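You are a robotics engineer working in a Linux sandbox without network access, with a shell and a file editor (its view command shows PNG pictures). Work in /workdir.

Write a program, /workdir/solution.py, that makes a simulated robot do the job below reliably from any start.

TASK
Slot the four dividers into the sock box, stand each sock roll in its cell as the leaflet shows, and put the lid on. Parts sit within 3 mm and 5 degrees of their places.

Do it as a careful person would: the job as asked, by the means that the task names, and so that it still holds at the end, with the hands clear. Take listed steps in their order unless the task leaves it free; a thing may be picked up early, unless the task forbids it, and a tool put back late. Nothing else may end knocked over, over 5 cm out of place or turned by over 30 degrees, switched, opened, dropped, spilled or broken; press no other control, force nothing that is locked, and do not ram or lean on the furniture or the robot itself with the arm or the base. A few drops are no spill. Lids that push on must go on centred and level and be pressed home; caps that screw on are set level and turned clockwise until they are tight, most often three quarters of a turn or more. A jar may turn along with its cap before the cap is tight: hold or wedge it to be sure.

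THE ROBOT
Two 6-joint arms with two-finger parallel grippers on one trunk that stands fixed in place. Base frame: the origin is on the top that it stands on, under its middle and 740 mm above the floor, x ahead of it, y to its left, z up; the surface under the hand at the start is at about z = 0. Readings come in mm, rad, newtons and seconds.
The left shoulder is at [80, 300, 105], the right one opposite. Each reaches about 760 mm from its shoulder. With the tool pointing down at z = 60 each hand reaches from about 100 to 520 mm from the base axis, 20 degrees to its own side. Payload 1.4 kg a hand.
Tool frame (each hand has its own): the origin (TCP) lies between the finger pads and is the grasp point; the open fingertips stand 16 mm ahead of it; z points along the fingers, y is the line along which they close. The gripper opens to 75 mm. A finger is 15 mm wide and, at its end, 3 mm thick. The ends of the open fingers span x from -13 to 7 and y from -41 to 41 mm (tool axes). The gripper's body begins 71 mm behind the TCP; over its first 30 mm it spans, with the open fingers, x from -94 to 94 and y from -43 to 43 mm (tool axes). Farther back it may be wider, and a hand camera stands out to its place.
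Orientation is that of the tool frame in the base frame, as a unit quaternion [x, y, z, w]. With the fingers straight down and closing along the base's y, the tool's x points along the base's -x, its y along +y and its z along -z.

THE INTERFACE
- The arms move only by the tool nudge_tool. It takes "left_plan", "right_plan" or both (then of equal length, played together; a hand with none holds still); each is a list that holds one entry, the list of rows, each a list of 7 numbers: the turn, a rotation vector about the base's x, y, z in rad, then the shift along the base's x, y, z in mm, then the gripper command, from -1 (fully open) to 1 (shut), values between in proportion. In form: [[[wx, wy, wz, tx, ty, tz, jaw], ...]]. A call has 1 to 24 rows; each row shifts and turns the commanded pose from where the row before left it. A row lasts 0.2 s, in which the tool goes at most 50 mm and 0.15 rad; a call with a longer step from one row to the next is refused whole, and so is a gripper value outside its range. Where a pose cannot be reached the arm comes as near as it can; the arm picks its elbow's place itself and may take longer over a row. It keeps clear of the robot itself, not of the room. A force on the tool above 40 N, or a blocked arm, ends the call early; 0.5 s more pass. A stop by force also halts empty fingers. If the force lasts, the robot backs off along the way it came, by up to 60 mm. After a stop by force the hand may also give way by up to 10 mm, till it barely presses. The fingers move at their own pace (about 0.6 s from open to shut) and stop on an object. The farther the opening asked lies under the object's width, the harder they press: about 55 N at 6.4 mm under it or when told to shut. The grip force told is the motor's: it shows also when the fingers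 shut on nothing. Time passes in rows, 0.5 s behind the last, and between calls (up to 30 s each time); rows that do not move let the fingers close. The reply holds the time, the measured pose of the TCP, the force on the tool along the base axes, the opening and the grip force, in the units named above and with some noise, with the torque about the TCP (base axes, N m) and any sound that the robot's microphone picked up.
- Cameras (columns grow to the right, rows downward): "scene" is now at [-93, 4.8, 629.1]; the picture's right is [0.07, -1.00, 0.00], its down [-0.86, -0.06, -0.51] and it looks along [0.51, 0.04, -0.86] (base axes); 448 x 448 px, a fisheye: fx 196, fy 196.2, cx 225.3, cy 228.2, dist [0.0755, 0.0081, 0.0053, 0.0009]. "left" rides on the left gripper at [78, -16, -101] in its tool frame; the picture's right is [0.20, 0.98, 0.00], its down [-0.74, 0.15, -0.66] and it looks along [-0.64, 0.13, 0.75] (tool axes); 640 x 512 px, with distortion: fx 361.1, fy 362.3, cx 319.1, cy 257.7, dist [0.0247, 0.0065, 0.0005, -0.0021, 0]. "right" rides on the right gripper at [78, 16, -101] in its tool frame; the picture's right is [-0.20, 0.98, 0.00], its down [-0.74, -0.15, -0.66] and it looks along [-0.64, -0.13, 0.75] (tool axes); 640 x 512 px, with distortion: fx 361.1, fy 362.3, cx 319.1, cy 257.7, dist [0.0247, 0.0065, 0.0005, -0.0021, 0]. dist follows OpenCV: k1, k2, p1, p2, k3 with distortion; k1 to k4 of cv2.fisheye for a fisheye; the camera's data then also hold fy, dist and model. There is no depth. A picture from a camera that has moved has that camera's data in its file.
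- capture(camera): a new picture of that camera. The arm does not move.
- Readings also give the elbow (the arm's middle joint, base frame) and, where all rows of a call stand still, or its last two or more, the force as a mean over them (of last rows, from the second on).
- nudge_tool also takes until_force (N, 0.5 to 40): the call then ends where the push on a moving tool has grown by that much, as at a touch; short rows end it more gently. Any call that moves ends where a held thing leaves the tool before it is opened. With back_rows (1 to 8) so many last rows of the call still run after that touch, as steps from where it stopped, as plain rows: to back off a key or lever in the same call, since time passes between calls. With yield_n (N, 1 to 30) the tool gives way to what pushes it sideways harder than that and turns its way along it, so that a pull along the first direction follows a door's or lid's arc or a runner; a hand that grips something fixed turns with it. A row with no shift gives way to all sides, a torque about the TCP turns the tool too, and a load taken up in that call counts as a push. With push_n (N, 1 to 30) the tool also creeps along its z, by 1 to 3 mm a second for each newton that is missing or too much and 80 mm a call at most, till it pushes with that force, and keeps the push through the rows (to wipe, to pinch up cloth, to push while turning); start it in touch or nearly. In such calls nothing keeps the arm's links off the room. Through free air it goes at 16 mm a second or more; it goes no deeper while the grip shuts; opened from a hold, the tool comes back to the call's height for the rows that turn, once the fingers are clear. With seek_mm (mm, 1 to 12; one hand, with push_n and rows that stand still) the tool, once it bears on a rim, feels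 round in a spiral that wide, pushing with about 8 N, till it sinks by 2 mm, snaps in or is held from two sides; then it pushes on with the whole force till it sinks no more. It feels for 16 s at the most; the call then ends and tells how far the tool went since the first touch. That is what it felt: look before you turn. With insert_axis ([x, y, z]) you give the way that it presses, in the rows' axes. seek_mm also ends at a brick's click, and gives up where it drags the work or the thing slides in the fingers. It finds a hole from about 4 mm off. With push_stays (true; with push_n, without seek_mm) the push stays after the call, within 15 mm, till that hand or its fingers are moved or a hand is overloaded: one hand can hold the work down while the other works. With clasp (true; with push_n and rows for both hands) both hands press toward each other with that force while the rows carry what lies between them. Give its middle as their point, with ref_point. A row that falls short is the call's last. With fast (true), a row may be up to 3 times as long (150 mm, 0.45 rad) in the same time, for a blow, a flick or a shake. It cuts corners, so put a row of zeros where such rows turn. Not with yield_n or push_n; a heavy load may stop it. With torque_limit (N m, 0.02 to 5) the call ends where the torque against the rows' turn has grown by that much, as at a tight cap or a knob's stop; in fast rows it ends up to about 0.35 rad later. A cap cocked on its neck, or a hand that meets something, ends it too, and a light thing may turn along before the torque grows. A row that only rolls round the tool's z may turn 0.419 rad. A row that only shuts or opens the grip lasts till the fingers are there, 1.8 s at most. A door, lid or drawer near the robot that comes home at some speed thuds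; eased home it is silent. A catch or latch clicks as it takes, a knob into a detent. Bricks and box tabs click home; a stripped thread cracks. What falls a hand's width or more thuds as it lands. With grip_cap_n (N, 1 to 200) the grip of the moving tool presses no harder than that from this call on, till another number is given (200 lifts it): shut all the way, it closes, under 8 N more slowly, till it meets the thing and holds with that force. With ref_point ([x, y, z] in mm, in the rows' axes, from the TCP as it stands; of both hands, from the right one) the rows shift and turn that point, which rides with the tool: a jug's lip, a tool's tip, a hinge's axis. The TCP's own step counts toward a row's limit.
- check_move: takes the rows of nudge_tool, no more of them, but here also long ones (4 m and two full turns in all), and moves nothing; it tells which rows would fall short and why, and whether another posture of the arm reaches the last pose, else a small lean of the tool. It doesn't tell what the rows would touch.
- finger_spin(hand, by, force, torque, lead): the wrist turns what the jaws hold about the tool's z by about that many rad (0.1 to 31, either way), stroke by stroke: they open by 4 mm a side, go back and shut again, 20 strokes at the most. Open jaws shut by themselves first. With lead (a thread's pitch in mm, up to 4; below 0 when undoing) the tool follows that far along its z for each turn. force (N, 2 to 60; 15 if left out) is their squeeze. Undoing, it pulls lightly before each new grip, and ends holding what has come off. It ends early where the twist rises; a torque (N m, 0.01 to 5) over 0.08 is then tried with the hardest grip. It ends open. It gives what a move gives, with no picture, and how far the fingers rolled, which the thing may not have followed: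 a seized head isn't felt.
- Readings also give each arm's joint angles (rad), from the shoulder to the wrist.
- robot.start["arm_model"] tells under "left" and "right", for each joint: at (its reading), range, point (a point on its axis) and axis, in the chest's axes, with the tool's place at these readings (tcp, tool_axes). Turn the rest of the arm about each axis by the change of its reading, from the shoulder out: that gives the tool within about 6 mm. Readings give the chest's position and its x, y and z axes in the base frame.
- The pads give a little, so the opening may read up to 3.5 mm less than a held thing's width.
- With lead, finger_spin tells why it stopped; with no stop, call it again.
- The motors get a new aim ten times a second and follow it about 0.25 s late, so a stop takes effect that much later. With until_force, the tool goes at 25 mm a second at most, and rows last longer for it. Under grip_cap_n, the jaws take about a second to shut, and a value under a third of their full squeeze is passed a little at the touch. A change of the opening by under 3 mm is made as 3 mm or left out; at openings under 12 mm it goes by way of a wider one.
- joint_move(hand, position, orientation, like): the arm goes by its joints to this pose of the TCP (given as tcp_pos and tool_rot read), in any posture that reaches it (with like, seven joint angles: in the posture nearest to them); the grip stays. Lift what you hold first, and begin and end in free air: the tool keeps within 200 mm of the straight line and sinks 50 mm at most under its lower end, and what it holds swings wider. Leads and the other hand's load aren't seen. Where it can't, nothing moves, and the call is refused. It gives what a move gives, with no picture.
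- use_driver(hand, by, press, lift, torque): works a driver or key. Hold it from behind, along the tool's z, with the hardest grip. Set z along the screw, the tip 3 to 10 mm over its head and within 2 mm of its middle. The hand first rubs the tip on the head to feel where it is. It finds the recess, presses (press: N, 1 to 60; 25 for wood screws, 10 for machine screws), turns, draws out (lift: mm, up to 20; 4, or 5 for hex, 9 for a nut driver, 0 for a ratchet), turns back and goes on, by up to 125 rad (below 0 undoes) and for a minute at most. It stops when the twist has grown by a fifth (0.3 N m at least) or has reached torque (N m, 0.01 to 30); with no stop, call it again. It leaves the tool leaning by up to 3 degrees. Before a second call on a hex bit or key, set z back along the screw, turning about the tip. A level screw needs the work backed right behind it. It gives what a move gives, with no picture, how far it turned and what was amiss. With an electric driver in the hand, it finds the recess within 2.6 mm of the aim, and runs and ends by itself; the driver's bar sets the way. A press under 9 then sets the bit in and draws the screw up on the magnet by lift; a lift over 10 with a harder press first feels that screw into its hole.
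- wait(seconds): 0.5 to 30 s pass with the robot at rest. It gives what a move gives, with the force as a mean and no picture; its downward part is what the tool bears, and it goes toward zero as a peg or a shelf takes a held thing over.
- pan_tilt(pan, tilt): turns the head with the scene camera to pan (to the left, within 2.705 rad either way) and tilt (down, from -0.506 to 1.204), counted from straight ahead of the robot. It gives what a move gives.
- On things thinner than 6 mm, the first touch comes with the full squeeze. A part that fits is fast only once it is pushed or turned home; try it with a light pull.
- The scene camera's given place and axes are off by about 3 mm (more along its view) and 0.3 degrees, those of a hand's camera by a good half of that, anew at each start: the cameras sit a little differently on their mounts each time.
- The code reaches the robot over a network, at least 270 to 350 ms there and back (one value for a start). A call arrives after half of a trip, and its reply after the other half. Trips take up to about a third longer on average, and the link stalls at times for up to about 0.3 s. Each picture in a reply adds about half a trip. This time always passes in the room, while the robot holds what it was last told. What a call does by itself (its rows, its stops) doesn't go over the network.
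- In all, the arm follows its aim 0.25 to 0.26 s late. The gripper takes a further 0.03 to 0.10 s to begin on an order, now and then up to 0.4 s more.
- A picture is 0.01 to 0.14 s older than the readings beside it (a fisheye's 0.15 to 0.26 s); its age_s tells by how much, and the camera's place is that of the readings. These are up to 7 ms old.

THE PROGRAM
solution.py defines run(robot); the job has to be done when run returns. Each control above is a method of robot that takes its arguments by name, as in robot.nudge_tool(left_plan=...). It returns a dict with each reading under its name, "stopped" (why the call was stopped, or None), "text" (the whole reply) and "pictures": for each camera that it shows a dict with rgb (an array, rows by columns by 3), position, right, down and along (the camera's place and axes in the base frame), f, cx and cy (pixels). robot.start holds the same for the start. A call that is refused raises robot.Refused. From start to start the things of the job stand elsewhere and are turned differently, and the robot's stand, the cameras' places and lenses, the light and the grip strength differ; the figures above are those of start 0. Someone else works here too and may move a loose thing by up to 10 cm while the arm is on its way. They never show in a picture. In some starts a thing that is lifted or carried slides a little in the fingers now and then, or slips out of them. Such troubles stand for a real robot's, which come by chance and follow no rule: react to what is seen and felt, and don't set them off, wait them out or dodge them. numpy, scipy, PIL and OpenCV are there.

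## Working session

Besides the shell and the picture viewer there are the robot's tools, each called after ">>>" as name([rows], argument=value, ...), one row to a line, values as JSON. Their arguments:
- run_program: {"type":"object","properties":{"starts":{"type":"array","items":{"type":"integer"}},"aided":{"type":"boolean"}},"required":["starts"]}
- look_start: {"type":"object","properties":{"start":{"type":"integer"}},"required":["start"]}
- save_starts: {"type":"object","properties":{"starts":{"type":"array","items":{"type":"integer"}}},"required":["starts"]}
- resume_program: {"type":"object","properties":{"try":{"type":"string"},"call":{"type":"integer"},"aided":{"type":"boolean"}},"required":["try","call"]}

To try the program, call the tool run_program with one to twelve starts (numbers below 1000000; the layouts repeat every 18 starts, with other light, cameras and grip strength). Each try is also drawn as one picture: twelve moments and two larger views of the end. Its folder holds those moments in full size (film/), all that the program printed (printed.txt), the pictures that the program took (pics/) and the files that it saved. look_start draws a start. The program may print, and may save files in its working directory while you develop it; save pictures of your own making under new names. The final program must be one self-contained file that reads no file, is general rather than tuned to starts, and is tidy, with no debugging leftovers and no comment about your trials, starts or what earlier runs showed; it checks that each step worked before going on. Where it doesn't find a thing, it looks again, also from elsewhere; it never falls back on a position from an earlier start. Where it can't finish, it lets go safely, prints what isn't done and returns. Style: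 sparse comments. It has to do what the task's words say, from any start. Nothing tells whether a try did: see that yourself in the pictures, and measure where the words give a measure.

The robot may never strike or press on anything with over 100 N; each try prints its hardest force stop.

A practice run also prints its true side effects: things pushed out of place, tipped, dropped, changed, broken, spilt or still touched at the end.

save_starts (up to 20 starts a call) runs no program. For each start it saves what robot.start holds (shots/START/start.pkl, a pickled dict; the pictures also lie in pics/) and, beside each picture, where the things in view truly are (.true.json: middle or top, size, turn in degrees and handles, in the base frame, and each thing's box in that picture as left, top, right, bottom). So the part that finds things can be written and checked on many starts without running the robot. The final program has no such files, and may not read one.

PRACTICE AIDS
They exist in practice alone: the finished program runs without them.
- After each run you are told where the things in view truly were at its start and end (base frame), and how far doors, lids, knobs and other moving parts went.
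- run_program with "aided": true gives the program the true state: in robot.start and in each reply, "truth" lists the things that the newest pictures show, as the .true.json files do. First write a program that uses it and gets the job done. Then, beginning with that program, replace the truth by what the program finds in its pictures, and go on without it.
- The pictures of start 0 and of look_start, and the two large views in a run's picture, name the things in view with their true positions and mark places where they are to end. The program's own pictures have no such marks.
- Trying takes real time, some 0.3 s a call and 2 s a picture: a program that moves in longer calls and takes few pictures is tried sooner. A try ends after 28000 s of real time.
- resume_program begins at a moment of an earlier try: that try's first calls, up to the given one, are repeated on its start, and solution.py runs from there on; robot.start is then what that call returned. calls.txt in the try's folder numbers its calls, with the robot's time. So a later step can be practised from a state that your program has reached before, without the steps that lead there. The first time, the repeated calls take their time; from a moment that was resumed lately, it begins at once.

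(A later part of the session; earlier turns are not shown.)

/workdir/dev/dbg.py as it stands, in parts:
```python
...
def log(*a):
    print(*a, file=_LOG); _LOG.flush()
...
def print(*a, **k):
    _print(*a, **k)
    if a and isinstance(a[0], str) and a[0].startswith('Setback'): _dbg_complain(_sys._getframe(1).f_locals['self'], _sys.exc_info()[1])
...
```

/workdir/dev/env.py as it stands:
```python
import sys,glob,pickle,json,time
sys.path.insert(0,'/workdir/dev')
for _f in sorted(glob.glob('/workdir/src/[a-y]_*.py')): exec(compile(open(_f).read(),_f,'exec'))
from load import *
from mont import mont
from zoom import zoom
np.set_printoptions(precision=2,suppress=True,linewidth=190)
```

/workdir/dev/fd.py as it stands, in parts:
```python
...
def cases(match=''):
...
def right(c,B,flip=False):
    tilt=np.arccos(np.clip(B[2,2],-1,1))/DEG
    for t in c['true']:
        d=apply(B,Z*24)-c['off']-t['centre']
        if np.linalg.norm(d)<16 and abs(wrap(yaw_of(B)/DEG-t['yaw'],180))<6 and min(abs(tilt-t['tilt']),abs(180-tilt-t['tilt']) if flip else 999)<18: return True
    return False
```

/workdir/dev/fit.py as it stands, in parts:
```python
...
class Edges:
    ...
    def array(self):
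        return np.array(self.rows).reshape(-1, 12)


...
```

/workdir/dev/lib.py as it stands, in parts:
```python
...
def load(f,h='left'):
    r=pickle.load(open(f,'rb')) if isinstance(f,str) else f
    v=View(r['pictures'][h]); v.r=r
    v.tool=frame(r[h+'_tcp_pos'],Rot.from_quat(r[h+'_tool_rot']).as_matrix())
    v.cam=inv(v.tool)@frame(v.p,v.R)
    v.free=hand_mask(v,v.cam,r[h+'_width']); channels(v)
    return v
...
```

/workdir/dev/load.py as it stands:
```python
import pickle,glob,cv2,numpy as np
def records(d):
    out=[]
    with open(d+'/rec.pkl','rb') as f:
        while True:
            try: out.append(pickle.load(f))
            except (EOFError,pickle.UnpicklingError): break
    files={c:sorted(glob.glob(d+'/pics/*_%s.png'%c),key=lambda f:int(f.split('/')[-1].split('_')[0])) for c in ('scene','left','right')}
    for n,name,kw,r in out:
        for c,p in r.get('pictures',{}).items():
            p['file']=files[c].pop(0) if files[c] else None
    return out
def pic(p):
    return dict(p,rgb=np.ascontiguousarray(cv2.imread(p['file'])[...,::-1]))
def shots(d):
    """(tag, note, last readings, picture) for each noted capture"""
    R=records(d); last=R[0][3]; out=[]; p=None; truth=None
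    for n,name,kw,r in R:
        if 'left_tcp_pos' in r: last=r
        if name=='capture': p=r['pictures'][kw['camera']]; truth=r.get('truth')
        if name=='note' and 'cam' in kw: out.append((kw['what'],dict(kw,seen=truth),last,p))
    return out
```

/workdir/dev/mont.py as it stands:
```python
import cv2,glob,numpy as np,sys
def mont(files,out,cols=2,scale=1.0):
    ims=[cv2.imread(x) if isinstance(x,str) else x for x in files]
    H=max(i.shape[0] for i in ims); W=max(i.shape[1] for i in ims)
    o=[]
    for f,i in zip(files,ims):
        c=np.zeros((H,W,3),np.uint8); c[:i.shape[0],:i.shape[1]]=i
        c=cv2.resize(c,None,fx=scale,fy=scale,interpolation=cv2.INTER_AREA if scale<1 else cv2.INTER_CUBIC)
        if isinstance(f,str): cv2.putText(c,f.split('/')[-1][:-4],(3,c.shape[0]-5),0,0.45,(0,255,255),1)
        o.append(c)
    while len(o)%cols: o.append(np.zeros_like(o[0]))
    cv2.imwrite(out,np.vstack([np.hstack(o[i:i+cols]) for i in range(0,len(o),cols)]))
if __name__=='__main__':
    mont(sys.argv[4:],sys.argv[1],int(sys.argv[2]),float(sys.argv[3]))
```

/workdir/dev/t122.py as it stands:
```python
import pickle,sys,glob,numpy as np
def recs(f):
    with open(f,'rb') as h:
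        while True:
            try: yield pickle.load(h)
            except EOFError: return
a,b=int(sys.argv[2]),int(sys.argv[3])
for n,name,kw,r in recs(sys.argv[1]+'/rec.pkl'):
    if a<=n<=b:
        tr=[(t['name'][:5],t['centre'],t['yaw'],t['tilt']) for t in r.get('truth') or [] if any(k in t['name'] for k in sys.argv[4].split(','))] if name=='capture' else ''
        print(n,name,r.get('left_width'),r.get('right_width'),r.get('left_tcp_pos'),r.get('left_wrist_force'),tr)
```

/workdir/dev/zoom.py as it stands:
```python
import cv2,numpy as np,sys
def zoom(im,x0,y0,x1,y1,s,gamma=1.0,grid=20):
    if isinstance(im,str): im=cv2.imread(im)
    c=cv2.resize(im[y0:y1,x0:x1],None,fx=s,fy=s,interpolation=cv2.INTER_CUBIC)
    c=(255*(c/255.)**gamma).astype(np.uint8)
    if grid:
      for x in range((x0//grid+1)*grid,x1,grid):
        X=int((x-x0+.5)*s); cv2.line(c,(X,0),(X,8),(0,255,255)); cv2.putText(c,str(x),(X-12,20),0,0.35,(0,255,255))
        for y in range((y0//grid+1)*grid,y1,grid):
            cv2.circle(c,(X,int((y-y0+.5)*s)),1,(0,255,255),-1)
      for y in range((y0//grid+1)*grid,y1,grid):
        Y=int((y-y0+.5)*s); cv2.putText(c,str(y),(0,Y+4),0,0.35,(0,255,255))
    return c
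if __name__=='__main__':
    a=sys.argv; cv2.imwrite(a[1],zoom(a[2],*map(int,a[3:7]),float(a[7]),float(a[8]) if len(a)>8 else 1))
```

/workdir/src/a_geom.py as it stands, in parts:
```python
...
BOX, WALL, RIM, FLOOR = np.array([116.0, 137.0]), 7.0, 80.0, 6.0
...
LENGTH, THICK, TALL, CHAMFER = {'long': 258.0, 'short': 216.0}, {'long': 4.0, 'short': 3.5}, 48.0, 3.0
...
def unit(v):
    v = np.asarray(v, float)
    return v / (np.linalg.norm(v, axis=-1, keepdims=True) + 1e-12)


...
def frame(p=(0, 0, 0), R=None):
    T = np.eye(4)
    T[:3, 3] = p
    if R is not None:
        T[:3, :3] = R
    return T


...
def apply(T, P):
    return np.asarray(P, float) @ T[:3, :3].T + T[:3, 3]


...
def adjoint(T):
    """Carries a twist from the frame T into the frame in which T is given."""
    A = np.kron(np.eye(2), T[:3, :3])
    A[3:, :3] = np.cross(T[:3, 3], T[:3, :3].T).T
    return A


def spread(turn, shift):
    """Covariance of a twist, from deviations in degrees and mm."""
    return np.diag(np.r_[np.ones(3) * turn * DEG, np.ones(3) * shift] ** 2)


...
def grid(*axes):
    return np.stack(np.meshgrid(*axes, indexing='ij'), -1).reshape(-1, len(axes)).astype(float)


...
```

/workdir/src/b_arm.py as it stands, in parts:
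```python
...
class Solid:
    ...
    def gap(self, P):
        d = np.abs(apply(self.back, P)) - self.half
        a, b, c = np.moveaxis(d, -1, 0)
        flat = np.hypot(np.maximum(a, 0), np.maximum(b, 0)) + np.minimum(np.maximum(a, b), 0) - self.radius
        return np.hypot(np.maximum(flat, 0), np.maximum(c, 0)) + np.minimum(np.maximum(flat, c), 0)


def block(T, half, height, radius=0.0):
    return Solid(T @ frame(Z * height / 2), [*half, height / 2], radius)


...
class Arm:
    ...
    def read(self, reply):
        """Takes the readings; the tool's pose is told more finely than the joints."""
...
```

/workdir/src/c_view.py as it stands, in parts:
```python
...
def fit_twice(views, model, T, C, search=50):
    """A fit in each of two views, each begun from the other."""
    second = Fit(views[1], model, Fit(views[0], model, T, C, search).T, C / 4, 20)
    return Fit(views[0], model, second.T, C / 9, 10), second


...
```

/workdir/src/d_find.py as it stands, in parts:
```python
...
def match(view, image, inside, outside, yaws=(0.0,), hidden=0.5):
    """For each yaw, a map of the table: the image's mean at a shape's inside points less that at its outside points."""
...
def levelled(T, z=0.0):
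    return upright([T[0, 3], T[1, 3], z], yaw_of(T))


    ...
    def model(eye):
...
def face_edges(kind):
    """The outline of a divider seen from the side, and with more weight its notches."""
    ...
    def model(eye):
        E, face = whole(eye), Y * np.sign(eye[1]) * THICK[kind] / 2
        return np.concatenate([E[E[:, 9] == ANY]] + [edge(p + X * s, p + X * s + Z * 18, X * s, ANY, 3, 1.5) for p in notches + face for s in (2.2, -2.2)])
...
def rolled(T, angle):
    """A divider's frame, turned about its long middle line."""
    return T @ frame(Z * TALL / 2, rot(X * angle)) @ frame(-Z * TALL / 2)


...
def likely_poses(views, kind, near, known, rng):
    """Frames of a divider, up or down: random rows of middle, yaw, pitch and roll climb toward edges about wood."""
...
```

```bash
cd /workdir && ls runs/054_start190/dbg | tr '\n' ' ' | cut -c1-900; python3 dev/mont.py /tmp/m.png 3 0.7 runs/054_start190/dbg/276.jpg runs/054_start190/dbg/278.jpg runs/054_start190/dbg/300.jpg runs/054_start186/dbg/269.jpg runs/054_start186/dbg/271.jpg runs/054_start186/dbg/297.jpg
```

```text
009.jpg 009.pkl 011.jpg 011.pkl 013.jpg 013.pkl 015.jpg 015.pkl 018.jpg 018.pkl 020.jpg 020.pkl 022.jpg 022.pkl 024.jpg 024.pkl 026.jpg 026.pkl 037.jpg 037.pkl 039.jpg 039.pkl 047.jpg 047.pkl 071.jpg 071.pkl 073.jpg 073.pkl 087.jpg 087.pkl 097.jpg 097.pkl 099.jpg 099.pkl 1000.jpg 1000.pkl 1002.jpg 1002.pkl 1004.jpg 1004.pkl 1006.jpg 1006.pkl 1008.jpg 1008.pkl 101.jpg 101.pkl 1010.jpg 1010.pkl 1012.jpg 1012.pkl 1014.jpg 1014.pkl 1016.jpg 1016.pkl 1020.jpg 1020.pkl 1022.jpg 1022.pkl 1024.jpg 1024.pkl 1026.jpg 1026.pkl 1028.jpg 1028.pkl 1030.jpg 1030.pkl 1032.jpg 1032.pkl 1035.jpg 1035.pkl 1038.jpg 1038.pkl 1040.jpg 1040.pkl 1042.jpg 1042.pkl 1044.jpg 1044.pkl 1046.jpg 1046.pkl 1048.jpg 1048.pkl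 1051.jpg 1051.pkl 1054.jpg 1054.pkl 1056.jpg 1056.pkl 1058.jpg 1058.pkl 106.jpg 106.pkl 1060.jpg 1060.pkl 1062.jpg 1062.pkl 1064.jpg 1064.pkl 1066.jpg 1066.pkl 1068.jpg 1068.pkl 1071.jpg 1071.pkl 10
```

View /tmp/m.png

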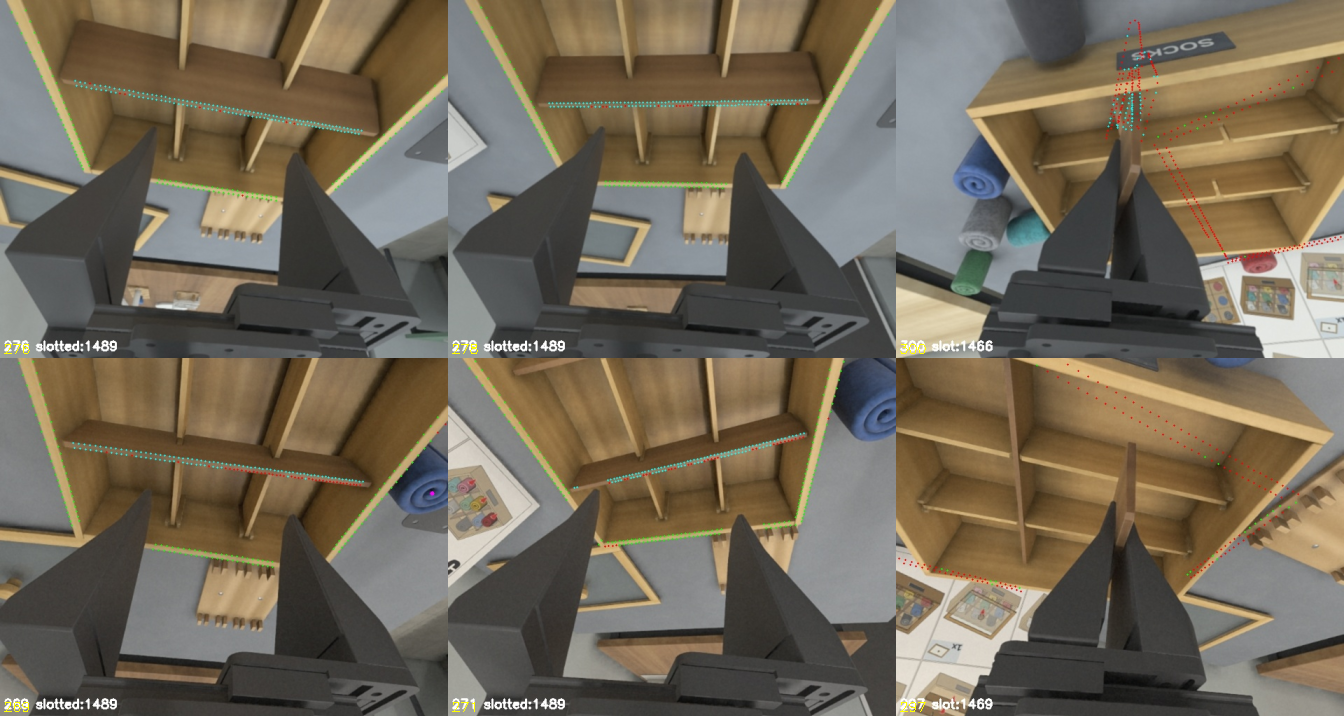

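```bash
cd /workdir && python3 dev/t122.py runs/054_start189 298 545 short | grep "capture" | sed 's/None None None None//; s/(.short., .325.0, 236.0, 30.0., [-0-9.]*, 0),//' | cut -c1-120 | tr '\n' ';' ; echo; awk '/^TRACE 298/,/^TROUBLE 543/' runs/054_start189/log.txt | grep "sink\|fit slot\|fit take" | cut -c1-130 | head -48
```

```text
298 capture  [ ('short', [326.0, 334.0, 58.0], 176.0, 49)];300 capture  [ ('short', [326.0, 334.0, 58.0], 176.0, 49)];353 capture  [ ('short', [216.0, 504.0, 104.0], -115.0, 1)];355 capture  [ ('short', [328.0, 328.0, 109.0], -165.0, 1)];363 capture  [ ('short', [326.0, 324.0, 55.0], 180.0, 1)];387 capture  [ ('short', [218.0, 509.0, 108.0], -116.0, 1)];389 capture  [ ('short', [330.0, 325.0, 109.0], -165.0, 1)];397 capture  [ ('short', [326.0, 324.0, 55.0], 180.0, 1)];424 capture  [('short', [325.0, 236.0, 30.0], 180.0, 1), ('short', [236.0, 495.0, 108.0], -150.0, 1)];426 capture  [('short', [325.0, 236.0, 30.0], 180.0, 1), ('short', [329.0, 324.0, 109.0], 166.0, 1)];434 capture  [('short', [325.0, 236.0, 30.0], 180.0, 1), ('short', [326.0, 325.0, 56.0], 180.0, 1)];460 capture  [('short', [325.0, 236.0, 30.0], 180.0, 1), ('short', [236.0, 495.0, 109.0], -151.0, 1)];462 capture  [('short', [325.0, 236.0, 30.0], 180.0, 1), ('short', [328.0, 325.0, 109.0], 166.0, 1)];470 capture  [('short', [325.0, 236.0, 30.0], 180.0, 1), ('short', [326.0, 324.0, 56.0], 180.0, 1)];496 capture  [ ('short', [236.0, 495.0, 108.0], -151.0, 1)];498 capture  [ ('short', [331.0, 327.0, 110.0], 166.0, 0)];506 capture  [ ('short', [325.0, 325.0, 60.0], 180.0, 2)];532 capture  [ ('short', [238.0, 495.0, 109.0], -151.0, 1)];534 capture  [ ('short', [329.0, 325.0, 108.0], 166.0, 1)];542 capture  [ ('short', [325.0, 324.0, 77.0], 179.0, 6)];
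     fit take_lying:1500: hits 123 share 0.62 strain 6.4 d [11.9  0.9 -0.4 -0.1  6.9  4.6] sd [0.8 0.2 0.3 1.5 0.8 0.6]
     sink take_lying:1514 left -12.4 F [0.6 0.3 2.2]
     fit slot:1466: hits 33 share 0.94 strain 4.7 d [ 0.2 -2.   0.1 -1.4 -0.7 -0.5] sd [0.2 0.4 0.2 0.5 0.4 2.4]
     fit slot:1469: hits 32 share 0.91 strain 0.1 d [ 0.1  0.   0.   0.1  0.1 -0.3] sd [0.2 0.4 0.2 0.5 0.4 2.4]
     sink slot:1474 left 75.1 F [2.8 0.9 1.2]
     sink slot:1482 left 2.0 F [-5.7 -1.1  0. ]
     sink slot:1483 left -13.6 F [-0.8 -0.9  7.6]
     sink slot:1483 left 10.2 F [ 2.2 -0.1 22.4]
     fit slot:1466: hits 34 share 0.97 strain 0.3 d [-0.  -0.9  0.   0.8  0.   0.4] sd [0.2 0.4 0.2 0.5 0.4 2.3]
     fit slot:1469: hits 32 share 0.91 strain 0.0 d [-0.  -0.   0.  -0.   0.   0.2] sd [0.2 0.4 0.2 0.5 0.4 2.4]
     sink slot:1474 left 75.2 F [-0.1 -0.6  3. ]
     sink slot:1482 left 2.3 F [-3.4 -0.1  0.2]
     sink slot:1483 left -14.2 F [ 4.8 -1.5 11. ]
     sink slot:1483 left 7.2 F [ 4.4 -0.1 29.6]
     fit slot:1466: hits 34 share 0.97 strain 0.2 d [ 0.  -0.7 -0.   0.6  0.   0.4] sd [0.2 0.3 0.2 0.5 0.4 2.4]
     fit slot:1469: hits 32 share 0.91 strain 0.0 d [-0.  -0.  -0.  -0.1 -0.   0.3] sd [0.2 0.3 0.2 0.5 0.4 2.4]
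     sink slot:1474 left 75.1 F [-0.5  0.1  1.8]
     sink slot:1482 left 1.2 F [ 3.6  1.6 -0.1]
     sink slot:1483 left -14.5 F [-3.3 -1.   6. ]
     sink slot:1483 left 8.0 F [ 3.7  0.5 28.6]
     fit slot:1466: hits 34 share 0.97 strain 0.2 d [-0.  -1.  -0.   0.8 -0.   1.1] sd [0.2 0.3 0.2 0.4 0.4 2.3]
     fit slot:1469: hits 34 share 0.97 strain 0.0 d [-0.   0.   0.  -0.1 -0.   0.2] sd [0.2 0.3 0.2 0.4 0.4 2.4]
     sink slot:1474 left 75.0 F [-2.7 -1.5 -1.3]
     sink slot:1482 left 1.2 F [ 0.4 -1.1  0.5]
     sink slot:1483 left -14.5 F [-0.1  0.6  5.8]
     sink slot:1483 left 8.7 F [-0.5 -0.4 23.9]
     fit slot:1466: hits 36 share 0.97 strain 0.2 d [ 0.  -0.9 -0.   0.7  0.   0.8] sd [0.2 0.3 0.2 0.4 0.4 2.3]
     fit slot:1469: hits 34 share 0.92 strain 0.0 d [-0.  -0.   0.  -0.1 -0.   0.4] sd [0.2 0.3 0.2 0.4 0.4 2.3]
     sink slot:1474 left 76.0 F [-0.7  0.   1.9]
     sink slot:1482 left 2.8 F [-5.5 -1.6 -0.7]
     sink slot:1483 left -13.5 F [0.5 0.4 8.1]
     sink slot:1483 left 8.5 F [ 0.1 -0.4 23.9]
     fit slot:1466: hits 36 share 1.00 strain 0.1 d [-0.  -0.7  0.   0.6  0.   0.7] sd [0.2 0.3 0.2 0.4 0.4 2.3]
     fit slot:1469: hits 33 share 0.92 strain 0.0 d [-0.  -0.1  0.  -0.  -0.   0.3] sd [0.2 0.3 0.2 0.4 0.4 2.3]
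     sink slot:1474 left 75.1 F [-0.9  0.   4.2]
TROUBLE 543 Trouble('left arm stopped: stopped in row 6 (left hand): the force on the tool passed its limit at 43 N (the readings 
```

```bash
cd /workdir && ls runs/054_start189/dbg/*.jpg | sed 's/.*\///; s/.jpg//' | awk '$1>280' | tr '\n' ' '; ls runs/054_start188/dbg/*.jpg | sed 's/.*\///; s/.jpg//' | awk '$1>90' | tr '\n' ' '
```

```text
281 283 285 294 296 298 300 353 355 363 387 389 397 424 426 434 460 462 470 496 498 506 532 534 542 551 101 103 105 114 116 118 123 125 127 132 
```

```bash
cd /workdir && A=runs/054_start189/dbg; B=runs/054_start188/dbg; python3 dev/mont.py /tmp/m.png 3 0.7 $A/298.jpg $A/300.jpg $A/363.jpg $B/103.jpg $B/105.jpg $B/118.jpg; awk '/^TRACE 118/,/^TROUBLE 160/' runs/054_start188/log.txt | grep -v "glide\|settle" | cut -c1-170; python3 dev/t122.py runs/054_start188 118 160 long | grep capture | cut -c1-150
```

```text
TRACE 118 long divider from [294.1 187.2   0. ] -105 to [286.6 139.9  36. ] yaw -106.4 tilt 24.5 true [([289.0, 181.0, 30.0], 75.0, 0), ([362.0, 180.0, 30.0], 90.0, 0)] c
     choose left long divider [294.3 188.3   6. ] cost 29 [-95.   0.  39.] (yaw -90 lean 0) (yaw -90 lean 0) t 0.1
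123 right calibrate:1249                 box ok hits 326 share 0.96 strain  3.0 moved [ 2.9 15.2  3.8] tcp [208.2  29.3 223.2] w 75.0 rolls 4
125 right calibrate:1249                 box ok hits 316 share 0.97 strain  1.3 moved [-1.   1.5  1.3] tcp [294.8  10.7 199.2] w 75.0 rolls 4
127 right calibrate:1249                 box ok hits 309 share 0.97 strain  0.5 moved [ 0.3 -0.4 -1.1] tcp [173.1  72.5 174.9] w 75.0 rolls 5
132 left  take_lying:1499                box ok hits 187 share 0.93 strain  1.7 moved [1.1 1.5 0.3] tcp [308.1 260.9 159.5] w 74.8 rolls 5
     fit take_lying:1500: hits 183 share 0.82 strain 11.0 d [-17.1  -0.3   1.4  -0.5  -9.    0.7] sd [0.3 0.8 0.  1.8 0.2 1.8]
     sink take_lying:1514 left 1.2 F [ 2.8 -0.2 16.8]
TROUBLE 160 Trouble('the long divider is not in the fingers') attempt:1778/assemble:1744/stand_up:1553/hand_over:1538/close:1340
118 capture None None None None [('long ', [289.0, 181.0, 30.0], 75.0, 0), ('long ', [362.0, 180.0, 30.0], 90.0, 0)]
123 capture None None None None [('long ', [289.0, 181.0, 30.0], 75.0, 0), ('long ', [362.0, 180.0, 30.0], 90.0, 0)]
125 capture None None None None [('long ', [289.0, 181.0, 30.0], 75.0, 0), ('long ', [362.0, 180.0, 30.0], 90.0, 0)]
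127 capture None None None None [('long ', [289.0, 181.0, 30.0], 75.0, 0), ('long ', [362.0, 180.0, 30.0], 90.0, 0)]
132 capture None None None None [('long ', [289.0, 181.0, 30.0], 75.0, 0), ('long ', [362.0, 180.0, 30.0], 90.0, 0)]
```

View /tmp/m.png

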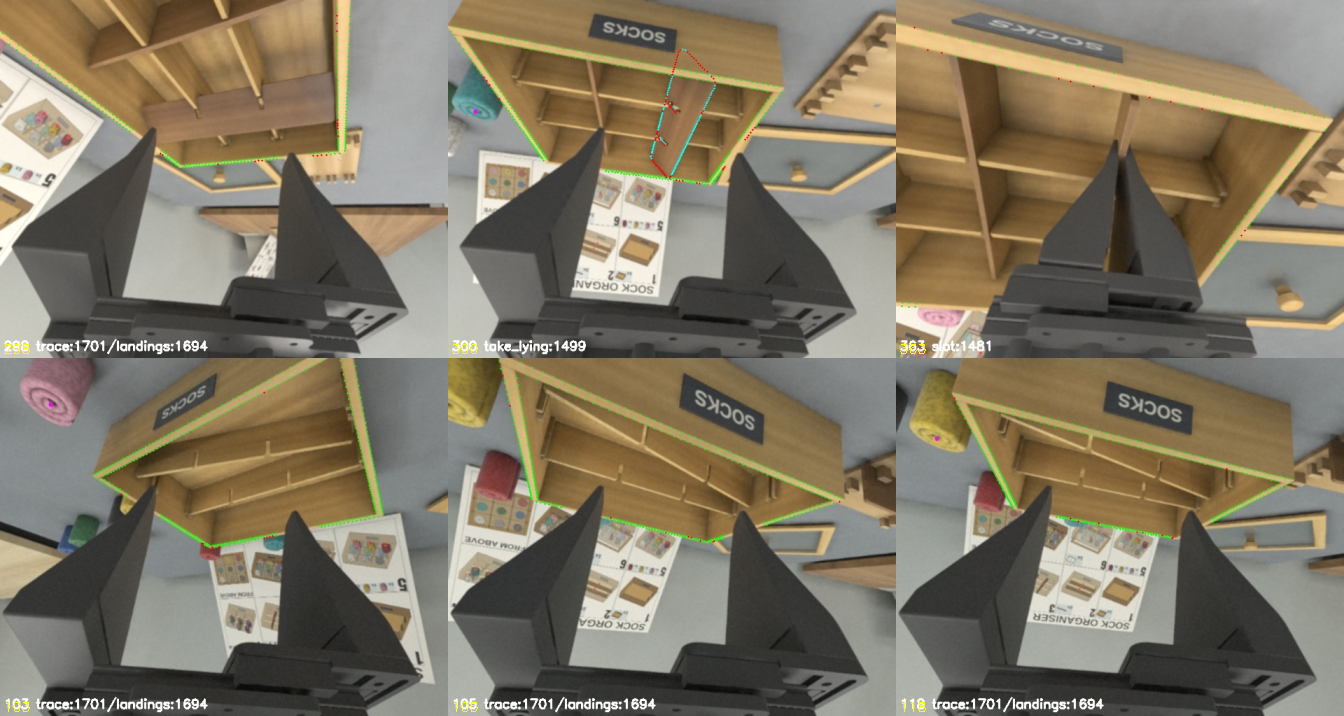

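```bash
cd /workdir && cat dev/t120.py; cat dev/off.py | head -50; python3 - <<'EOF'
import glob,re,numpy as np
for f in sorted(glob.glob('/workdir/runs/0[45]*_start*/log.txt')):
    rows=[]
    for l in open(f):
        m=re.match(r'\s+glide (\d+) (\S*lift:\d+) z (\S+) left \[(.*?)\] F \[(.*?)\]',l)
        if m: rows.append((int(m[1]),m[2],np.array(m[4].split(),float),np.array(m[5].split(),float)))
    # runs of consecutive calls on the same source line
    groups=[]
    for r in rows:
        if groups and r[0]==groups[-1][-1][0]+1 and r[1]==groups[-1][-1][1]: groups[-1].append(r)
        else: groups.append([r])
    for g in groups:
        if len(g)>=3:
            L=np.array([r[2] for r in g]); F=np.array([r[3] for r in g])
            print(f.split('/')[-2], g[0][0], len(g), 'pitch %.1f x %.1f y %.1f z %.1f Fz %.1f'%(np.abs(L[:,1]).max(), np.abs(L[:,3]).max(), np.abs(L[:,4]).max(), np.abs(L[:,5]).max(), F[:,2].min()))
EOF
```

```text
exec(open('/workdir/dev/fd.py').read())
import itertools
n=[0,0,0]; bad=[]
for c in itertools.islice(cases(),int(sys.argv[1]),None,2):
    t0=time.process_time(); F=find_fallen(c['V'],c['name'],c['T'],c['known'],np.random.default_rng(1))
    k=1 if not F else 0 if right(c,F[0]) else 2; n[k]+=1
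    if k: bad.append(c['tag'][4:]+('' if k==1 else ' WRONG '+desc(F[0])))
print(n,bad,time.process_time()-t0)
"""Offline access to the looks of a run."""
exec(open('/workdir/dev/env.py').read())
import os
_src=open('/workdir/dev/dbg.py').read(); _pickle=pickle
exec(_src[_src.index('def _restore'):_src.index('_views = []')])
class Rb:
    def __init__(s,p): s.p=p
    def capture(s,camera): return dict(pictures={camera:pic(s.p)})
def looks(d,match='',only=None):
    R={n:r for n,name,kw,r in records(d) if name=='capture'}
    cp=sorted(glob.glob(d+'/cp_*.pkl'))
    full=pickle.load(open(cp[0],'rb'))['job'] if cp else {}
    for f in sorted(glob.glob(d+'/dbg/[0-9]*.pkl'),key=lambda f:int(os.path.basename(f)[:-4])):
        n=int(os.path.basename(f)[:-4]); S=pickle.load(open(f,'rb'))
        if match in S['tag'] and n in R and (only is None or n in only):
            p=R[n]['pictures'][S['hand']]
            job,S=_restore(f,Rb(p))
            for k in ('top','hints','unseen'):
                if k in full: setattr(job,k,full[k].copy())
            job.truth=R[n].get('truth'); job.file=p['file']
            yield n,S['tag'],job,[a for a in job.arms if a.name==S['hand']][0]
def marks(v,fits,box=None,k=3,gamma=0.8):
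    im=(255*(np.clip(v.rgb[...,::-1],0,255)/255)**gamma).astype(np.uint8).copy()
    x0,y0,x1,y1=box or (0,0,640,512); im=cv2.resize(im[y0:y1,x0:x1],None,fx=k,fy=k,interpolation=cv2.INTER_CUBIC)
    for f in fits:
        if hasattr(f,'uv'):
            for u,hh,vv in zip(f.uv,f.hit,f.free):
                cv2.circle(im,tuple(int(x) for x in ((u-[x0,y0]+.5)*k-.5).round()),1,((255,255,0) if hh else (0,0,255)) if vv else (255,0,0),-1)
    return im
041_start119 59 11 pitch 0.1 x 1.1 y 0.7 z 1.0 Fz -4.3
041_start119 139 11 pitch 0.2 x 0.9 y 0.5 z 0.8 Fz -4.0
041_start119 247 11 pitch 0.4 x 0.9 y 0.9 z 1.1 Fz -4.3
041_start120 126 11 pitch 0.3 x 0.6 y 1.4 z 1.1 Fz -4.3
041_start121 57 11 pitch 0.3 x 1.2 y 0.8 z 1.8 Fz -4.3
041_start121 227 12 pitch 0.2 x 1.1 y 0.7 z 1.9 Fz -4.5
041_start122 60 11 pitch 0.2 x 1.1 y 0.7 z 1.1 Fz -4.1
041_start122 184 11 pitch 0.1 x 0.9 y 0.8 z 1.1 Fz -4.7
041_start122 273 11 pitch 0.2 x 0.8 y 0.9 z 1.0 Fz -4.0
041_start123 67 11 pitch 0.4 x 1.7 y 1.7 z 2.5 Fz -4.5
042_start125 94 12 pitch 0.3 x 1.1 y 0.8 z 1.1 Fz -5.1
042_start125 191 11 pitch 0.2 x 1.4 y 2.1 z 1.8 Fz -4.0
042_start126 65 12 pitch 0.1 x 1.0 y 0.8 z 1.4 Fz -3.8
042_start126 165 11 pitch 0.2 x 0.8 y 3.2 z 1.2 Fz -4.4
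042_start127 71 11 pitch 0.1 x 1.4 y 0.7 z 1.3 Fz -4.1
042_start127 163 11 pitch 0.4 x 1.5 y 1.0 z 1.2 Fz -4.3
042_start127 267 11 pitch 0.3 x 1.5 y 1.9 z 1.7 Fz -4.6
042_start128 70 10 pitch 0.2 x 0.8 y 0.5 z 0.8 Fz -4.0
042_start128 166 12 pitch 0.1 x 1.2 y 0.5 z 1.2 Fz -4.6
042_start128 261 6 pitch 0.1 x 0.7 y 0.7 z 1.0 Fz -4.7
042_start128 349 11 pitch 0.3 x 1.0 y 1.5 z 0.8 Fz -4.0
042_start130 91 9 pitch 0.5 x 1.4 y 1.4 z 2.1 Fz -3.7
042_start130 188 12 pitch 0.2 x 1.3 y 4.1 z 1.3 Fz -4.4
042_start130 264 3 pitch 0.1 x 0.4 y 0.4 z 0.9 Fz -4.0
043_start132 62 11 pitch 0.1 x 1.0 y 1.2 z 1.4 Fz -4.2
043_start135 67 11 pitch 0.2 x 0.9 y 1.4 z 1.5 Fz -4.3
043_start136 57 11 pitch 0.1 x 0.7 y 0.9 z 1.3 Fz -4.3
044_start141 150 10 pitch 0.2 x 1.6 y 0.6 z 0.9 Fz -3.5
044_start141 190 9 pitch 0.1 x 0.8 y 0.7 z 1.1 Fz -4.3
044_start141 229 9 pitch 0.1 x 0.2 y 0.5 z 1.6 Fz -3.8
044_start141 268 9 pitch 0.2 x 0.9 y 0.8 z 1.9 Fz -4.3
044_start141 307 9 pitch 0.2 x 0.8 y 0.7 z 1.2 Fz -4.7
044_start141 347 9 pitch 0.2 x 0.5 y 1.1 z 1.1 Fz -4.3
044_start141 393 9 pitch 0.2 x 0.9 y 2.0 z 1.9 Fz -3.8
044_start141 433 9 pitch 0.5 x 1.3 y 1.0 z 2.2 Fz -3.9
044_start141 474 10 pitch 0.3 x 1.5 y 1.0 z 1.5 Fz -4.4
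044_start141 515 9 pitch 0.2 x 0.8 y 0.9 z 3.8 Fz -4.1
044_start141 555 10 pitch 0.1 x 0.5 y 0.8 z 1.5 Fz -3.8
044_start141 595 9 pitch 0.2 x 0.6 y 0.6 z 0.9 Fz -4.0
044_start141 635 9 pitch 0.3 x 1.5 y 1.0 z 1.2 Fz -3.9
044_start141 681 9 pitch 0.3 x 0.9 y 0.7 z 0.9 Fz -4.5
044_start141 720 9 pitch 0.2 x 1.0 y 0.7 z 3.4 Fz -3.4
044_start141 759 9 pitch 0.3 x 1.2 y 0.7 z 1.6 Fz -3.9
044_start141 798 9 pitch 0.2 x 1.1 y 1.3 z 3.3 Fz -4.0
044_start141 838 10 pitch 0.4 x 0.8 y 0.8 z 0.9 Fz -4.1
044_start141 878 9 pitch 0.4 x 0.8 y 1.0 z 1.4 Fz -4.1
044_start141 918 9 pitch 0.3 x 1.4 y 0.9 z 1.4 Fz -4.5
044_start143 234 10 pitch 0.4 x 0.6 y 0.7 z 0.9 Fz -4.1
044_start143 270 10 pitch 0.3 x 0.9 y 0.9 z 1.0 Fz -4.0
044_start143 306 10 pitch 0.3 x 1.2 y 1.0 z 0.8 Fz -4.8
050_start168 247 6 pitch 0.9 x 2.2 y 1.1 z 1.8 Fz -4.8
051_start162 423 8 pitch 0.2 x 0.4 y 0.7 z 0.8 Fz -4.0
051_start163 266 7 pitch 0.1 x 0.6 y 0.4 z 0.7 Fz -3.9
051_start163 468 6 pitch 0.1 x 0.6 y 0.4 z 1.1 Fz -4.9
051_start165 282 8 pitch 0.2 x 0.4 y 0.6 z 0.7 Fz -4.5
053_start178 364 7 pitch 0.2 x 0.3 y 0.8 z 1.3 Fz -1.1
053_start178 394 7 pitch 0.3 x 1.5 y 0.7 z 1.4 Fz -4.1
053_start178 424 7 pitch 0.5 x 1.5 y 1.0 z 2.2 Fz -4.3
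053_start178 454 7 pitch 0.3 x 1.3 y 0.5 z 1.2 Fz -3.7
053_start178 485 7 pitch 0.3 x 0.6 y 0.5 z 1.4 Fz -4.2
053_start178 515 7 pitch 0.1 x 1.6 y 0.6 z 1.9 Fz -4.6
053_start178 546 7 pitch 0.2 x 1.5 y 0.9 z 1.1 Fz -4.0
053_start178 582 7 pitch 0.1 x 0.6 y 1.4 z 0.5 Fz -4.0
053_start178 611 7 pitch 0.4 x 0.9 y 0.7 z 1.6 Fz -4.3
053_start178 641 7 pitch 0.2 x 1.5 y 0.9 z 1.1 Fz -3.8
053_start178 671 7 pitch 0.3 x 1.2 y 0.6 z 2.3 Fz -3.6
053_start178 700 7 pitch 0.2 x 0.8 y 0.8 z 1.1 Fz -4.0
053_start178 729 7 pitch 0.2 x 0.7 y 1.2 z 0.7 Fz -4.8
053_start178 759 7 pitch 0.2 x 1.1 y 0.9 z 0.8 Fz -4.6
053_start178 826 6 pitch 0.2 x 0.9 y 1.0 z 1.8 Fz -3.6
053_start178 853 6 pitch 0.2 x 0.7 y 1.0 z 1.7 Fz -4.2
053_start178 880 6 pitch 0.2 x 1.0 y 1.5 z 1.1 Fz -3.9
053_start178 907 6 pitch 0.1 x 0.4 y 0.6 z 1.1 Fz -4.3
053_start178 934 6 pitch 0.1 x 0.7 y 1.5 z 1.9 Fz -4.6
053_start178 961 6 pitch 0.2 x 0.4 y 0.6 z 1.2 Fz -4.3
053_start178 989 6 pitch 0.3 x 0.7 y 1.1 z 0.5 Fz -4.8
053_start178 1057 6 pitch 0.3 x 0.8 y 1.0 z 0.8 Fz -4.4
053_start178 1084 6 pitch 0.3 x 0.6 y 0.7 z 1.0 Fz -4.0
053_start178 1111 6 pitch 0.2 x 0.9 y 0.9 z 0.5 Fz -4.3
053_start178 1138 6 pitch 0.4 x 0.7 y 1.0 z 3.1 Fz -3.9
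053_start178 1165 6 pitch 0.2 x 0.7 y 0.6 z 1.4 Fz -3.9
053_start178 1192 6 pitch 0.2 x 0.8 y 1.3 z 1.4 Fz -3.6
053_start178 1220 6 pitch 0.2 x 0.9 y 0.4 z 1.8 Fz -3.5
053_start178 1291 7 pitch 0.2 x 1.1 y 0.4 z 1.8 Fz -4.3
053_start178 1320 6 pitch 0.2 x 0.6 y 0.6 z 2.0 Fz -3.6
053_start178 1348 6 pitch 0.2 x 0.9 y 0.7 z 2.5 Fz -4.3
053_start178 1376 6 pitch 0.1 x 1.2 y 0.7 z 1.6 Fz -4.2
053_start178 1404 6 pitch 0.2 x 1.0 y 0.8 z 1.8 Fz -4.3
053_start178 1432 6 pitch 0.2 x 1.2 y 0.6 z 1.0 Fz -3.9
053_start178 1461 7 pitch 0.2 x 0.5 y 0.9 z 1.1 Fz -3.7
053_start179 115 11 pitch 0.3 x 0.8 y 1.6 z 0.8 Fz -4.5
053_start179 261 10 pitch 0.5 x 2.6 y 1.5 z 2.6 Fz -4.3
053_start179 297 10 pitch 0.4 x 1.5 y 0.7 z 1.7 Fz -4.7
053_start180 135 12 pitch 0.1 x 1.4 y 2.0 z 1.3 Fz -3.7
053_start180 270 6 pitch 0.3 x 1.0 y 0.7 z 1.5 Fz -4.5
053_start181 131 12 pitch 0.4 x 1.0 y 1.0 z 1.3 Fz -3.8
053_start181 263 12 pitch 0.5 x 1.7 y 2.6 z 1.1 Fz -4.2
053_start182 113 11 pitch 0.3 x 1.7 y 1.2 z 1.6 Fz -4.0
053_start182 246 3 pitch 0.3 x 1.0 y 0.8 z 0.6 Fz -4.1
053_start183 106 12 pitch 0.2 x 0.7 y 0.7 z 1.1 Fz -4.8
053_start184 111 12 pitch 0.1 x 1.1 y 1.0 z 1.5 Fz -3.9
053_start184 352 10 pitch 0.3 x 0.7 y 2.2 z 0.7 Fz -5.0
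053_start184 382 6 pitch 0.6 x 2.9 y 1.0 z 1.5 Fz -4.3
053_start184 409 6 pitch 0.7 x 1.9 y 0.9 z 1.1 Fz -3.7
053_start184 436 6 pitch 0.1 x 0.3 y 0.9 z 0.8 Fz -4.4
053_start184 463 6 pitch 0.2 x 0.4 y 1.0 z 0.8 Fz -3.8
053_start184 490 6 pitch 0.5 x 0.5 y 1.0 z 2.0 Fz -3.1
053_start184 517 6 pitch 0.2 x 0.4 y 0.4 z 0.6 Fz -3.4
053_start184 545 6 pitch 0.2 x 0.7 y 0.3 z 0.9 Fz -3.4
054_start186 119 11 pitch 0.1 x 1.7 y 0.6 z 0.8 Fz -4.7
054_start186 284 7 pitch 1.4 x 5.9 y 1.1 z 1.8 Fz -10.4
054_start189 375 9 pitch 0.3 x 0.7 y 0.4 z 1.2 Fz -3.9
054_start189 411 10 pitch 0.5 x 1.4 y 0.8 z 1.2 Fz -3.8
054_start189 447 10 pitch 0.3 x 0.6 y 0.7 z 1.4 Fz -4.5
054_start189 483 10 pitch 0.3 x 0.5 y 0.9 z 1.0 Fz -4.3
054_start189 519 10 pitch 0.2 x 0.8 y 0.9 z 1.1 Fz -3.7
054_start190 287 9 pitch 1.6 x 6.0 y 1.0 z 2.1 Fz -10.0
```

```bash
cd /workdir && cat dev/fd.py; ls -la /tmp/*.pkl dev/*.pkl 2>/dev/null | head
```

```text
exec(open('/workdir/dev/off.py').read())
def mkv(d):
    v=View.__new__(View); v.__dict__.update(d)
    if 'table' in d: v.rgb=v.rgb.astype(np.float32); v.balance(d['table'])
    return v
def cases(match=''):
    for f in sorted(glob.glob('/tmp/fd_*'))+sorted(glob.glob('/tmp/ld_*')):
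        if not any(m in f for m in match.split(',')): continue
        c=pickle.load(open(f,'rb'))
        if not isinstance(c,dict):
            tag,name,T,origin,box,tb,V,true=c
            if tag[:3] in ('046','047','048'): continue
            c=dict(tag=tag,name=name,T=T,box=box,tb=tb and (np.array(tb[0]),None),V=V,true=[true],others=[])
        c['V']=[mkv(v) for v in c['V']]
        c['off']=np.r_[c['box'][:2,3]-c['tb'][0][:2],0] if c['tb'] else np.zeros(3)
        c['true']=[t for t in c['true'] if c['name'] in t['name']]
        c['known']=border(c['box'],WALL,RIM)+[block(c['box'],BOX-WALL,FLOOR)]+[s for n,T,seated in c['others'] for s in (border(T,LID_BAR,LID_TOP) if n=='box' else Divider(n,T).solids())]
        yield c
def desc(B): return '%s yaw %4.0f tilt %3.0f pitch %3.0f'%(apply(B,Z*24).round(),yaw_of(B)/DEG,np.arccos(np.clip(B[2,2],-1,1))/DEG,np.arcsin(B[2,0])/DEG)
def right(c,B,flip=False):
    tilt=np.arccos(np.clip(B[2,2],-1,1))/DEG
    for t in c['true']:
        d=apply(B,Z*24)-c['off']-t['centre']
        if np.linalg.norm(d)<16 and abs(wrap(yaw_of(B)/DEG-t['yaw'],180))<6 and min(abs(tilt-t['tilt']),abs(180-tilt-t['tilt']) if flip else 999)<18: return True
    return False
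-rw-r--r-- 1 agent agent  4591318 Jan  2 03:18 /tmp/fd_042_start125_057.pkl
-rw-r--r-- 1 agent agent  4591318 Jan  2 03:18 /tmp/fd_042_start125_078.pkl
-rw-r--r-- 1 agent agent  4591318 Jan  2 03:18 /tmp/fd_042_start125_178.pkl
-rw-r--r-- 1 agent agent  4591318 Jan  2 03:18 /tmp/fd_042_start125_272.pkl
-rw-r--r-- 1 agent agent  4591318 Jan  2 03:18 /tmp/fd_042_start125_283.pkl
-rw-r--r-- 1 agent agent  4591318 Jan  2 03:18 /tmp/fd_042_start125_294.pkl
-rw-r--r-- 1 agent agent  4591318 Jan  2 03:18 /tmp/fd_042_start125_305.pkl
-rw-r--r-- 1 agent agent  4591318 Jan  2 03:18 /tmp/fd_042_start126_054.pkl
-rw-r--r-- 1 agent agent  4591318 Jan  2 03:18 /tmp/fd_042_start126_150.pkl
-rw-r--r-- 1 agent agent  4591318 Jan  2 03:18 /tmp/fd_042_start126_279.pkl
```

```bash
cd /workdir && grep -l "ld_" dev/*.py; cat $(grep -l "ld_" dev/*.py | grep -v fd.py | head -1); ls /tmp/fd_* /tmp/ld_* | sed 's/.*[fl]d_//; s/_start.*//' | sort | uniq -c | tr '\n' ' '; df -h /tmp | tail -1
```

```text
dev/fd.py
dev/t100.py
dev/t101.py
dev/t102.py
dev/t106.py
dev/t74.py
exec(open('/workdir/dev/off.py').read())
import os
for d in sorted(sum((glob.glob('runs/%s'%a) for a in sys.argv[1:]),[])):
    L=list(looks(d,'landings')); last=None
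    for (n,tag,job,arm),(n2,tag2,job2,arm2) in zip(L[::2],L[1::2]):
        part=[p for p in job.parts if getattr(p,'fallen',None) is not None][0]
        if isinstance(part,Lid): continue
        true=min([t for t in job2.truth if part.name+' divider' in t['name']],key=lambda t:np.linalg.norm(np.subtract(t['centre'],part.fallen[:3,3])[:2])-100*(t['tilt']>20))
        if true==last: continue
        last=true; V=[job.look(arm),job2.look(arm2)]
        for v in V:
            for k in ('rolls','rgb','bare','light'): v.__dict__.pop(k,None)
        box=[t['centre'] for t in job2.truth if t['name'].endswith('box')]
        pickle.dump((d[5:].replace('start','')+'_%d'%n,part.name,part.fallen,part.origin,job2.box,box,[v.__dict__ for v in V],true),open('/tmp/ld_%s_%03d.pkl'%(d[5:].replace('start',''),n),'wb'))
     24 042      13 043       2 044       4 046       4 047       2 048      27 050 /dev/vda        252G   15G   67G  18% /ls: cannot access '/tmp/ld_*': No such file or directory
```

```bash
cd /workdir && cat $(grep -l "'/tmp/fd_%\|/tmp/fd_%s" dev/*.py | head -1); grep -l "fd_%" dev/*.py; cat dev/env.py
```

```text
exec(open('/workdir/dev/off.py').read())
# data set of pairs of views after a drop: /tmp/fd_*.pkl
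import os
for d in sys.argv[1:]:
    L=[x for x in looks(d,'landings')]
    for (n1,_,j1,a1),(n2,_,j2,a2) in zip(L[::2],L[1::2]):
        P=[p for p in j1.parts if p.fallen is not None and isinstance(p,Divider)]
        if not P: continue
        V=[j1.look(a1),j2.look(a2)]
        tr=[t for t in j1.truth+j2.truth if 'divider' in t['name']]; tr=list({tuple(t['centre']):t for t in tr}.values())
        tb=[(np.array(t['centre']),t['yaw']) for t in j1.truth+j2.truth if t['name']=='sock box']
        tag=d.split('/')[-1]+'_%03d'%n1
        keep=lambda v:{k:x for k,x in v.__dict__.items() if k not in ('rolls','channels','tone','wood','light','bare')}|dict(table=np.median(v.rgb[...,1]/np.maximum(v.light,1e-6)*0+1),)
        S=[]
        for v in V:
            r,g,b=np.exp(v.tone[...,0]+v.tone[...,1]*2/3-v.tone[...,2]/3),np.exp(v.tone[...,0]-v.tone[...,1]/3-v.tone[...,2]/3),np.exp(v.tone[...,0]-v.tone[...,1]/3+v.tone[...,2]*2/3)
            k=keep(v); k['table']=np.median((v.rgb/np.stack([r,g,b],-1)).reshape(-1,3),0); k['rgb']=k['rgb'].astype(np.float16); S.append(k)
        pickle.dump(dict(tag=tag,name=P[0].name,T=P[0].fallen,box=j1.box,tb=tb and tb[0],V=S,true=tr,others=[(p.name,p.T,p.seat is not None) for p in j1.parts if p is not P[0] and not isinstance(p,Roll)]),open('/tmp/fd_%s.pkl'%tag,'wb'))
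        print(tag,P[0].name,[(t['name'][:5],t['centre'],t['yaw'],t['tilt']) for t in tr if t['tilt']>5])
dev/t114.py
dev/t96.py
import sys,glob,pickle,json,time
sys.path.insert(0,'/workdir/dev')
for _f in sorted(glob.glob('/workdir/src/[a-y]_*.py')): exec(compile(open(_f).read(),_f,'exec'))
from load import *
from mont import mont
from zoom import zoom
np.set_printoptions(precision=2,suppress=True,linewidth=190)
```

```bash
cd /workdir && export OMP_NUM_THREADS=1 OPENBLAS_NUM_THREADS=1; (timeout 500 python3 dev/t114.py runs/052_start* > /tmp/a.txt 2>&1 &  timeout 500 python3 dev/t114.py runs/053_start* runs/054_start* > /tmp/b.txt 2>&1; wait); tail -3 /tmp/a.txt /tmp/b.txt | cut -c1-150; ls /tmp/fd_* | wc -l
```

```text
150tail: option used in invalid context -- 3
```

```bash
cd /workdir && export OMP_NUM_THREADS=1 OPENBLAS_NUM_THREADS=1; tail -n 2 /tmp/a.txt | cut -c1-150; tail -n 2 /tmp/b.txt | cut -c1-150
cat > dev/t130.py <<'EOF'
exec(open('/workdir/dev/fd.py').read())
import itertools
# caches likely_poses
for c in itertools.islice(cases(),int(sys.argv[1]),None,2):
    f='/tmp/lp_%s_%s.pkl'%(c['tag'],sys.argv[2])
    if not os.path.exists(f): pickle.dump(likely_poses(c['V'],c['name'],c['T'],c['known'],np.random.default_rng(1)),open(f,'wb'))
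print('done')
EOF
(timeout 570 python3 dev/t130.py 0 a & timeout 570 python3 dev/t130.py 1 a; wait); ls /tmp/lp_* | wc -l
```

```text
052_start176_296 short [('short', [139.0, 537.0, 2.0], -86.0, 90)]
052_start176_305 short [('short', [139.0, 537.0, 2.0], -86.0, 90)]
054_start190_356 short [('short', [226.0, 585.0, 42.0], -90.0, 8)]
054_start190_437 short []
done
done
150
```

```bash
cd /workdir && export OMP_NUM_THREADS=1 OPENBLAS_NUM_THREADS=1
cat > dev/t131.py <<'EOF'
exec(open('/workdir/dev/fd.py').read())
import itertools
def unhidden(model, T, known):
    def visible(eye):
        E = model(eye)
        rays = apply(T, E[:, None, :3] + unit(eye - E[:, :3])[:, None] * np.arange(9, 130, 4)[:, None])
        return E[np.min([solid.gap(rays).min(1) for solid in known], 0) > 0]
    return visible
def depth(kind,T,known):
    P=apply(T,grid(np.linspace(8-LENGTH[kind]/2,LENGTH[kind]/2-8,120),[0],[8,TALL-8]))
    return [s.gap(P).min() for s in known]
out={}
for c in itertools.islice(cases(),int(sys.argv[1]),None,2):
    A=adjoint(frame(Z*TALL/2)); R=[]
    seeds=pickle.load(open('/tmp/lp_%s_a.pkl'%c['tag'],'rb'))
    extra=[levelled(c['T'],z) for z in (FLOOR,30,54)]
    for k,T in enumerate(seeds+extra):
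        for angle in (0,np.pi):
            for occ in (0,1):
                T0=rolled(T,angle); m=face_edges(c['name'])
                if occ:
                    if block(c['box'],BOX,RIM).gap(apply(T0,Z*24))>150: R.append(R[-1][:2]+(1,)+R[-1][3:]); continue
                    m=unhidden(m,T0,c['known'][:4])
                a,b=fit_twice(c['V'],m,T0,A@spread([5,2,2],4)@A.T,20)
                n=sum(f.hit[f.edges[:,10]==1.5].sum() for f in (a,b)) if min(a.hits,b.hits) else 0
                R.append((k,angle,occ,a.hits,b.hits,a.share,b.share,a.score+b.score,n,b.T,depth(c['name'],b.T,c['known']),right(c,b.T)))
    out[c['tag']]=R
    pickle.dump(out,open('/tmp/cand%s.pk'%sys.argv[1],'wb'))
EOF
nohup python3 dev/t131.py 0 > /tmp/a.txt 2>&1 &
nohup python3 dev/t131.py 1 > /tmp/b.txt 2>&1 &
sleep 120; cat /tmp/a.txt; python3 -c "
import pickle;print(len(pickle.load(open('/tmp/cand0.pk','rb'))))"
```

```text
16
```

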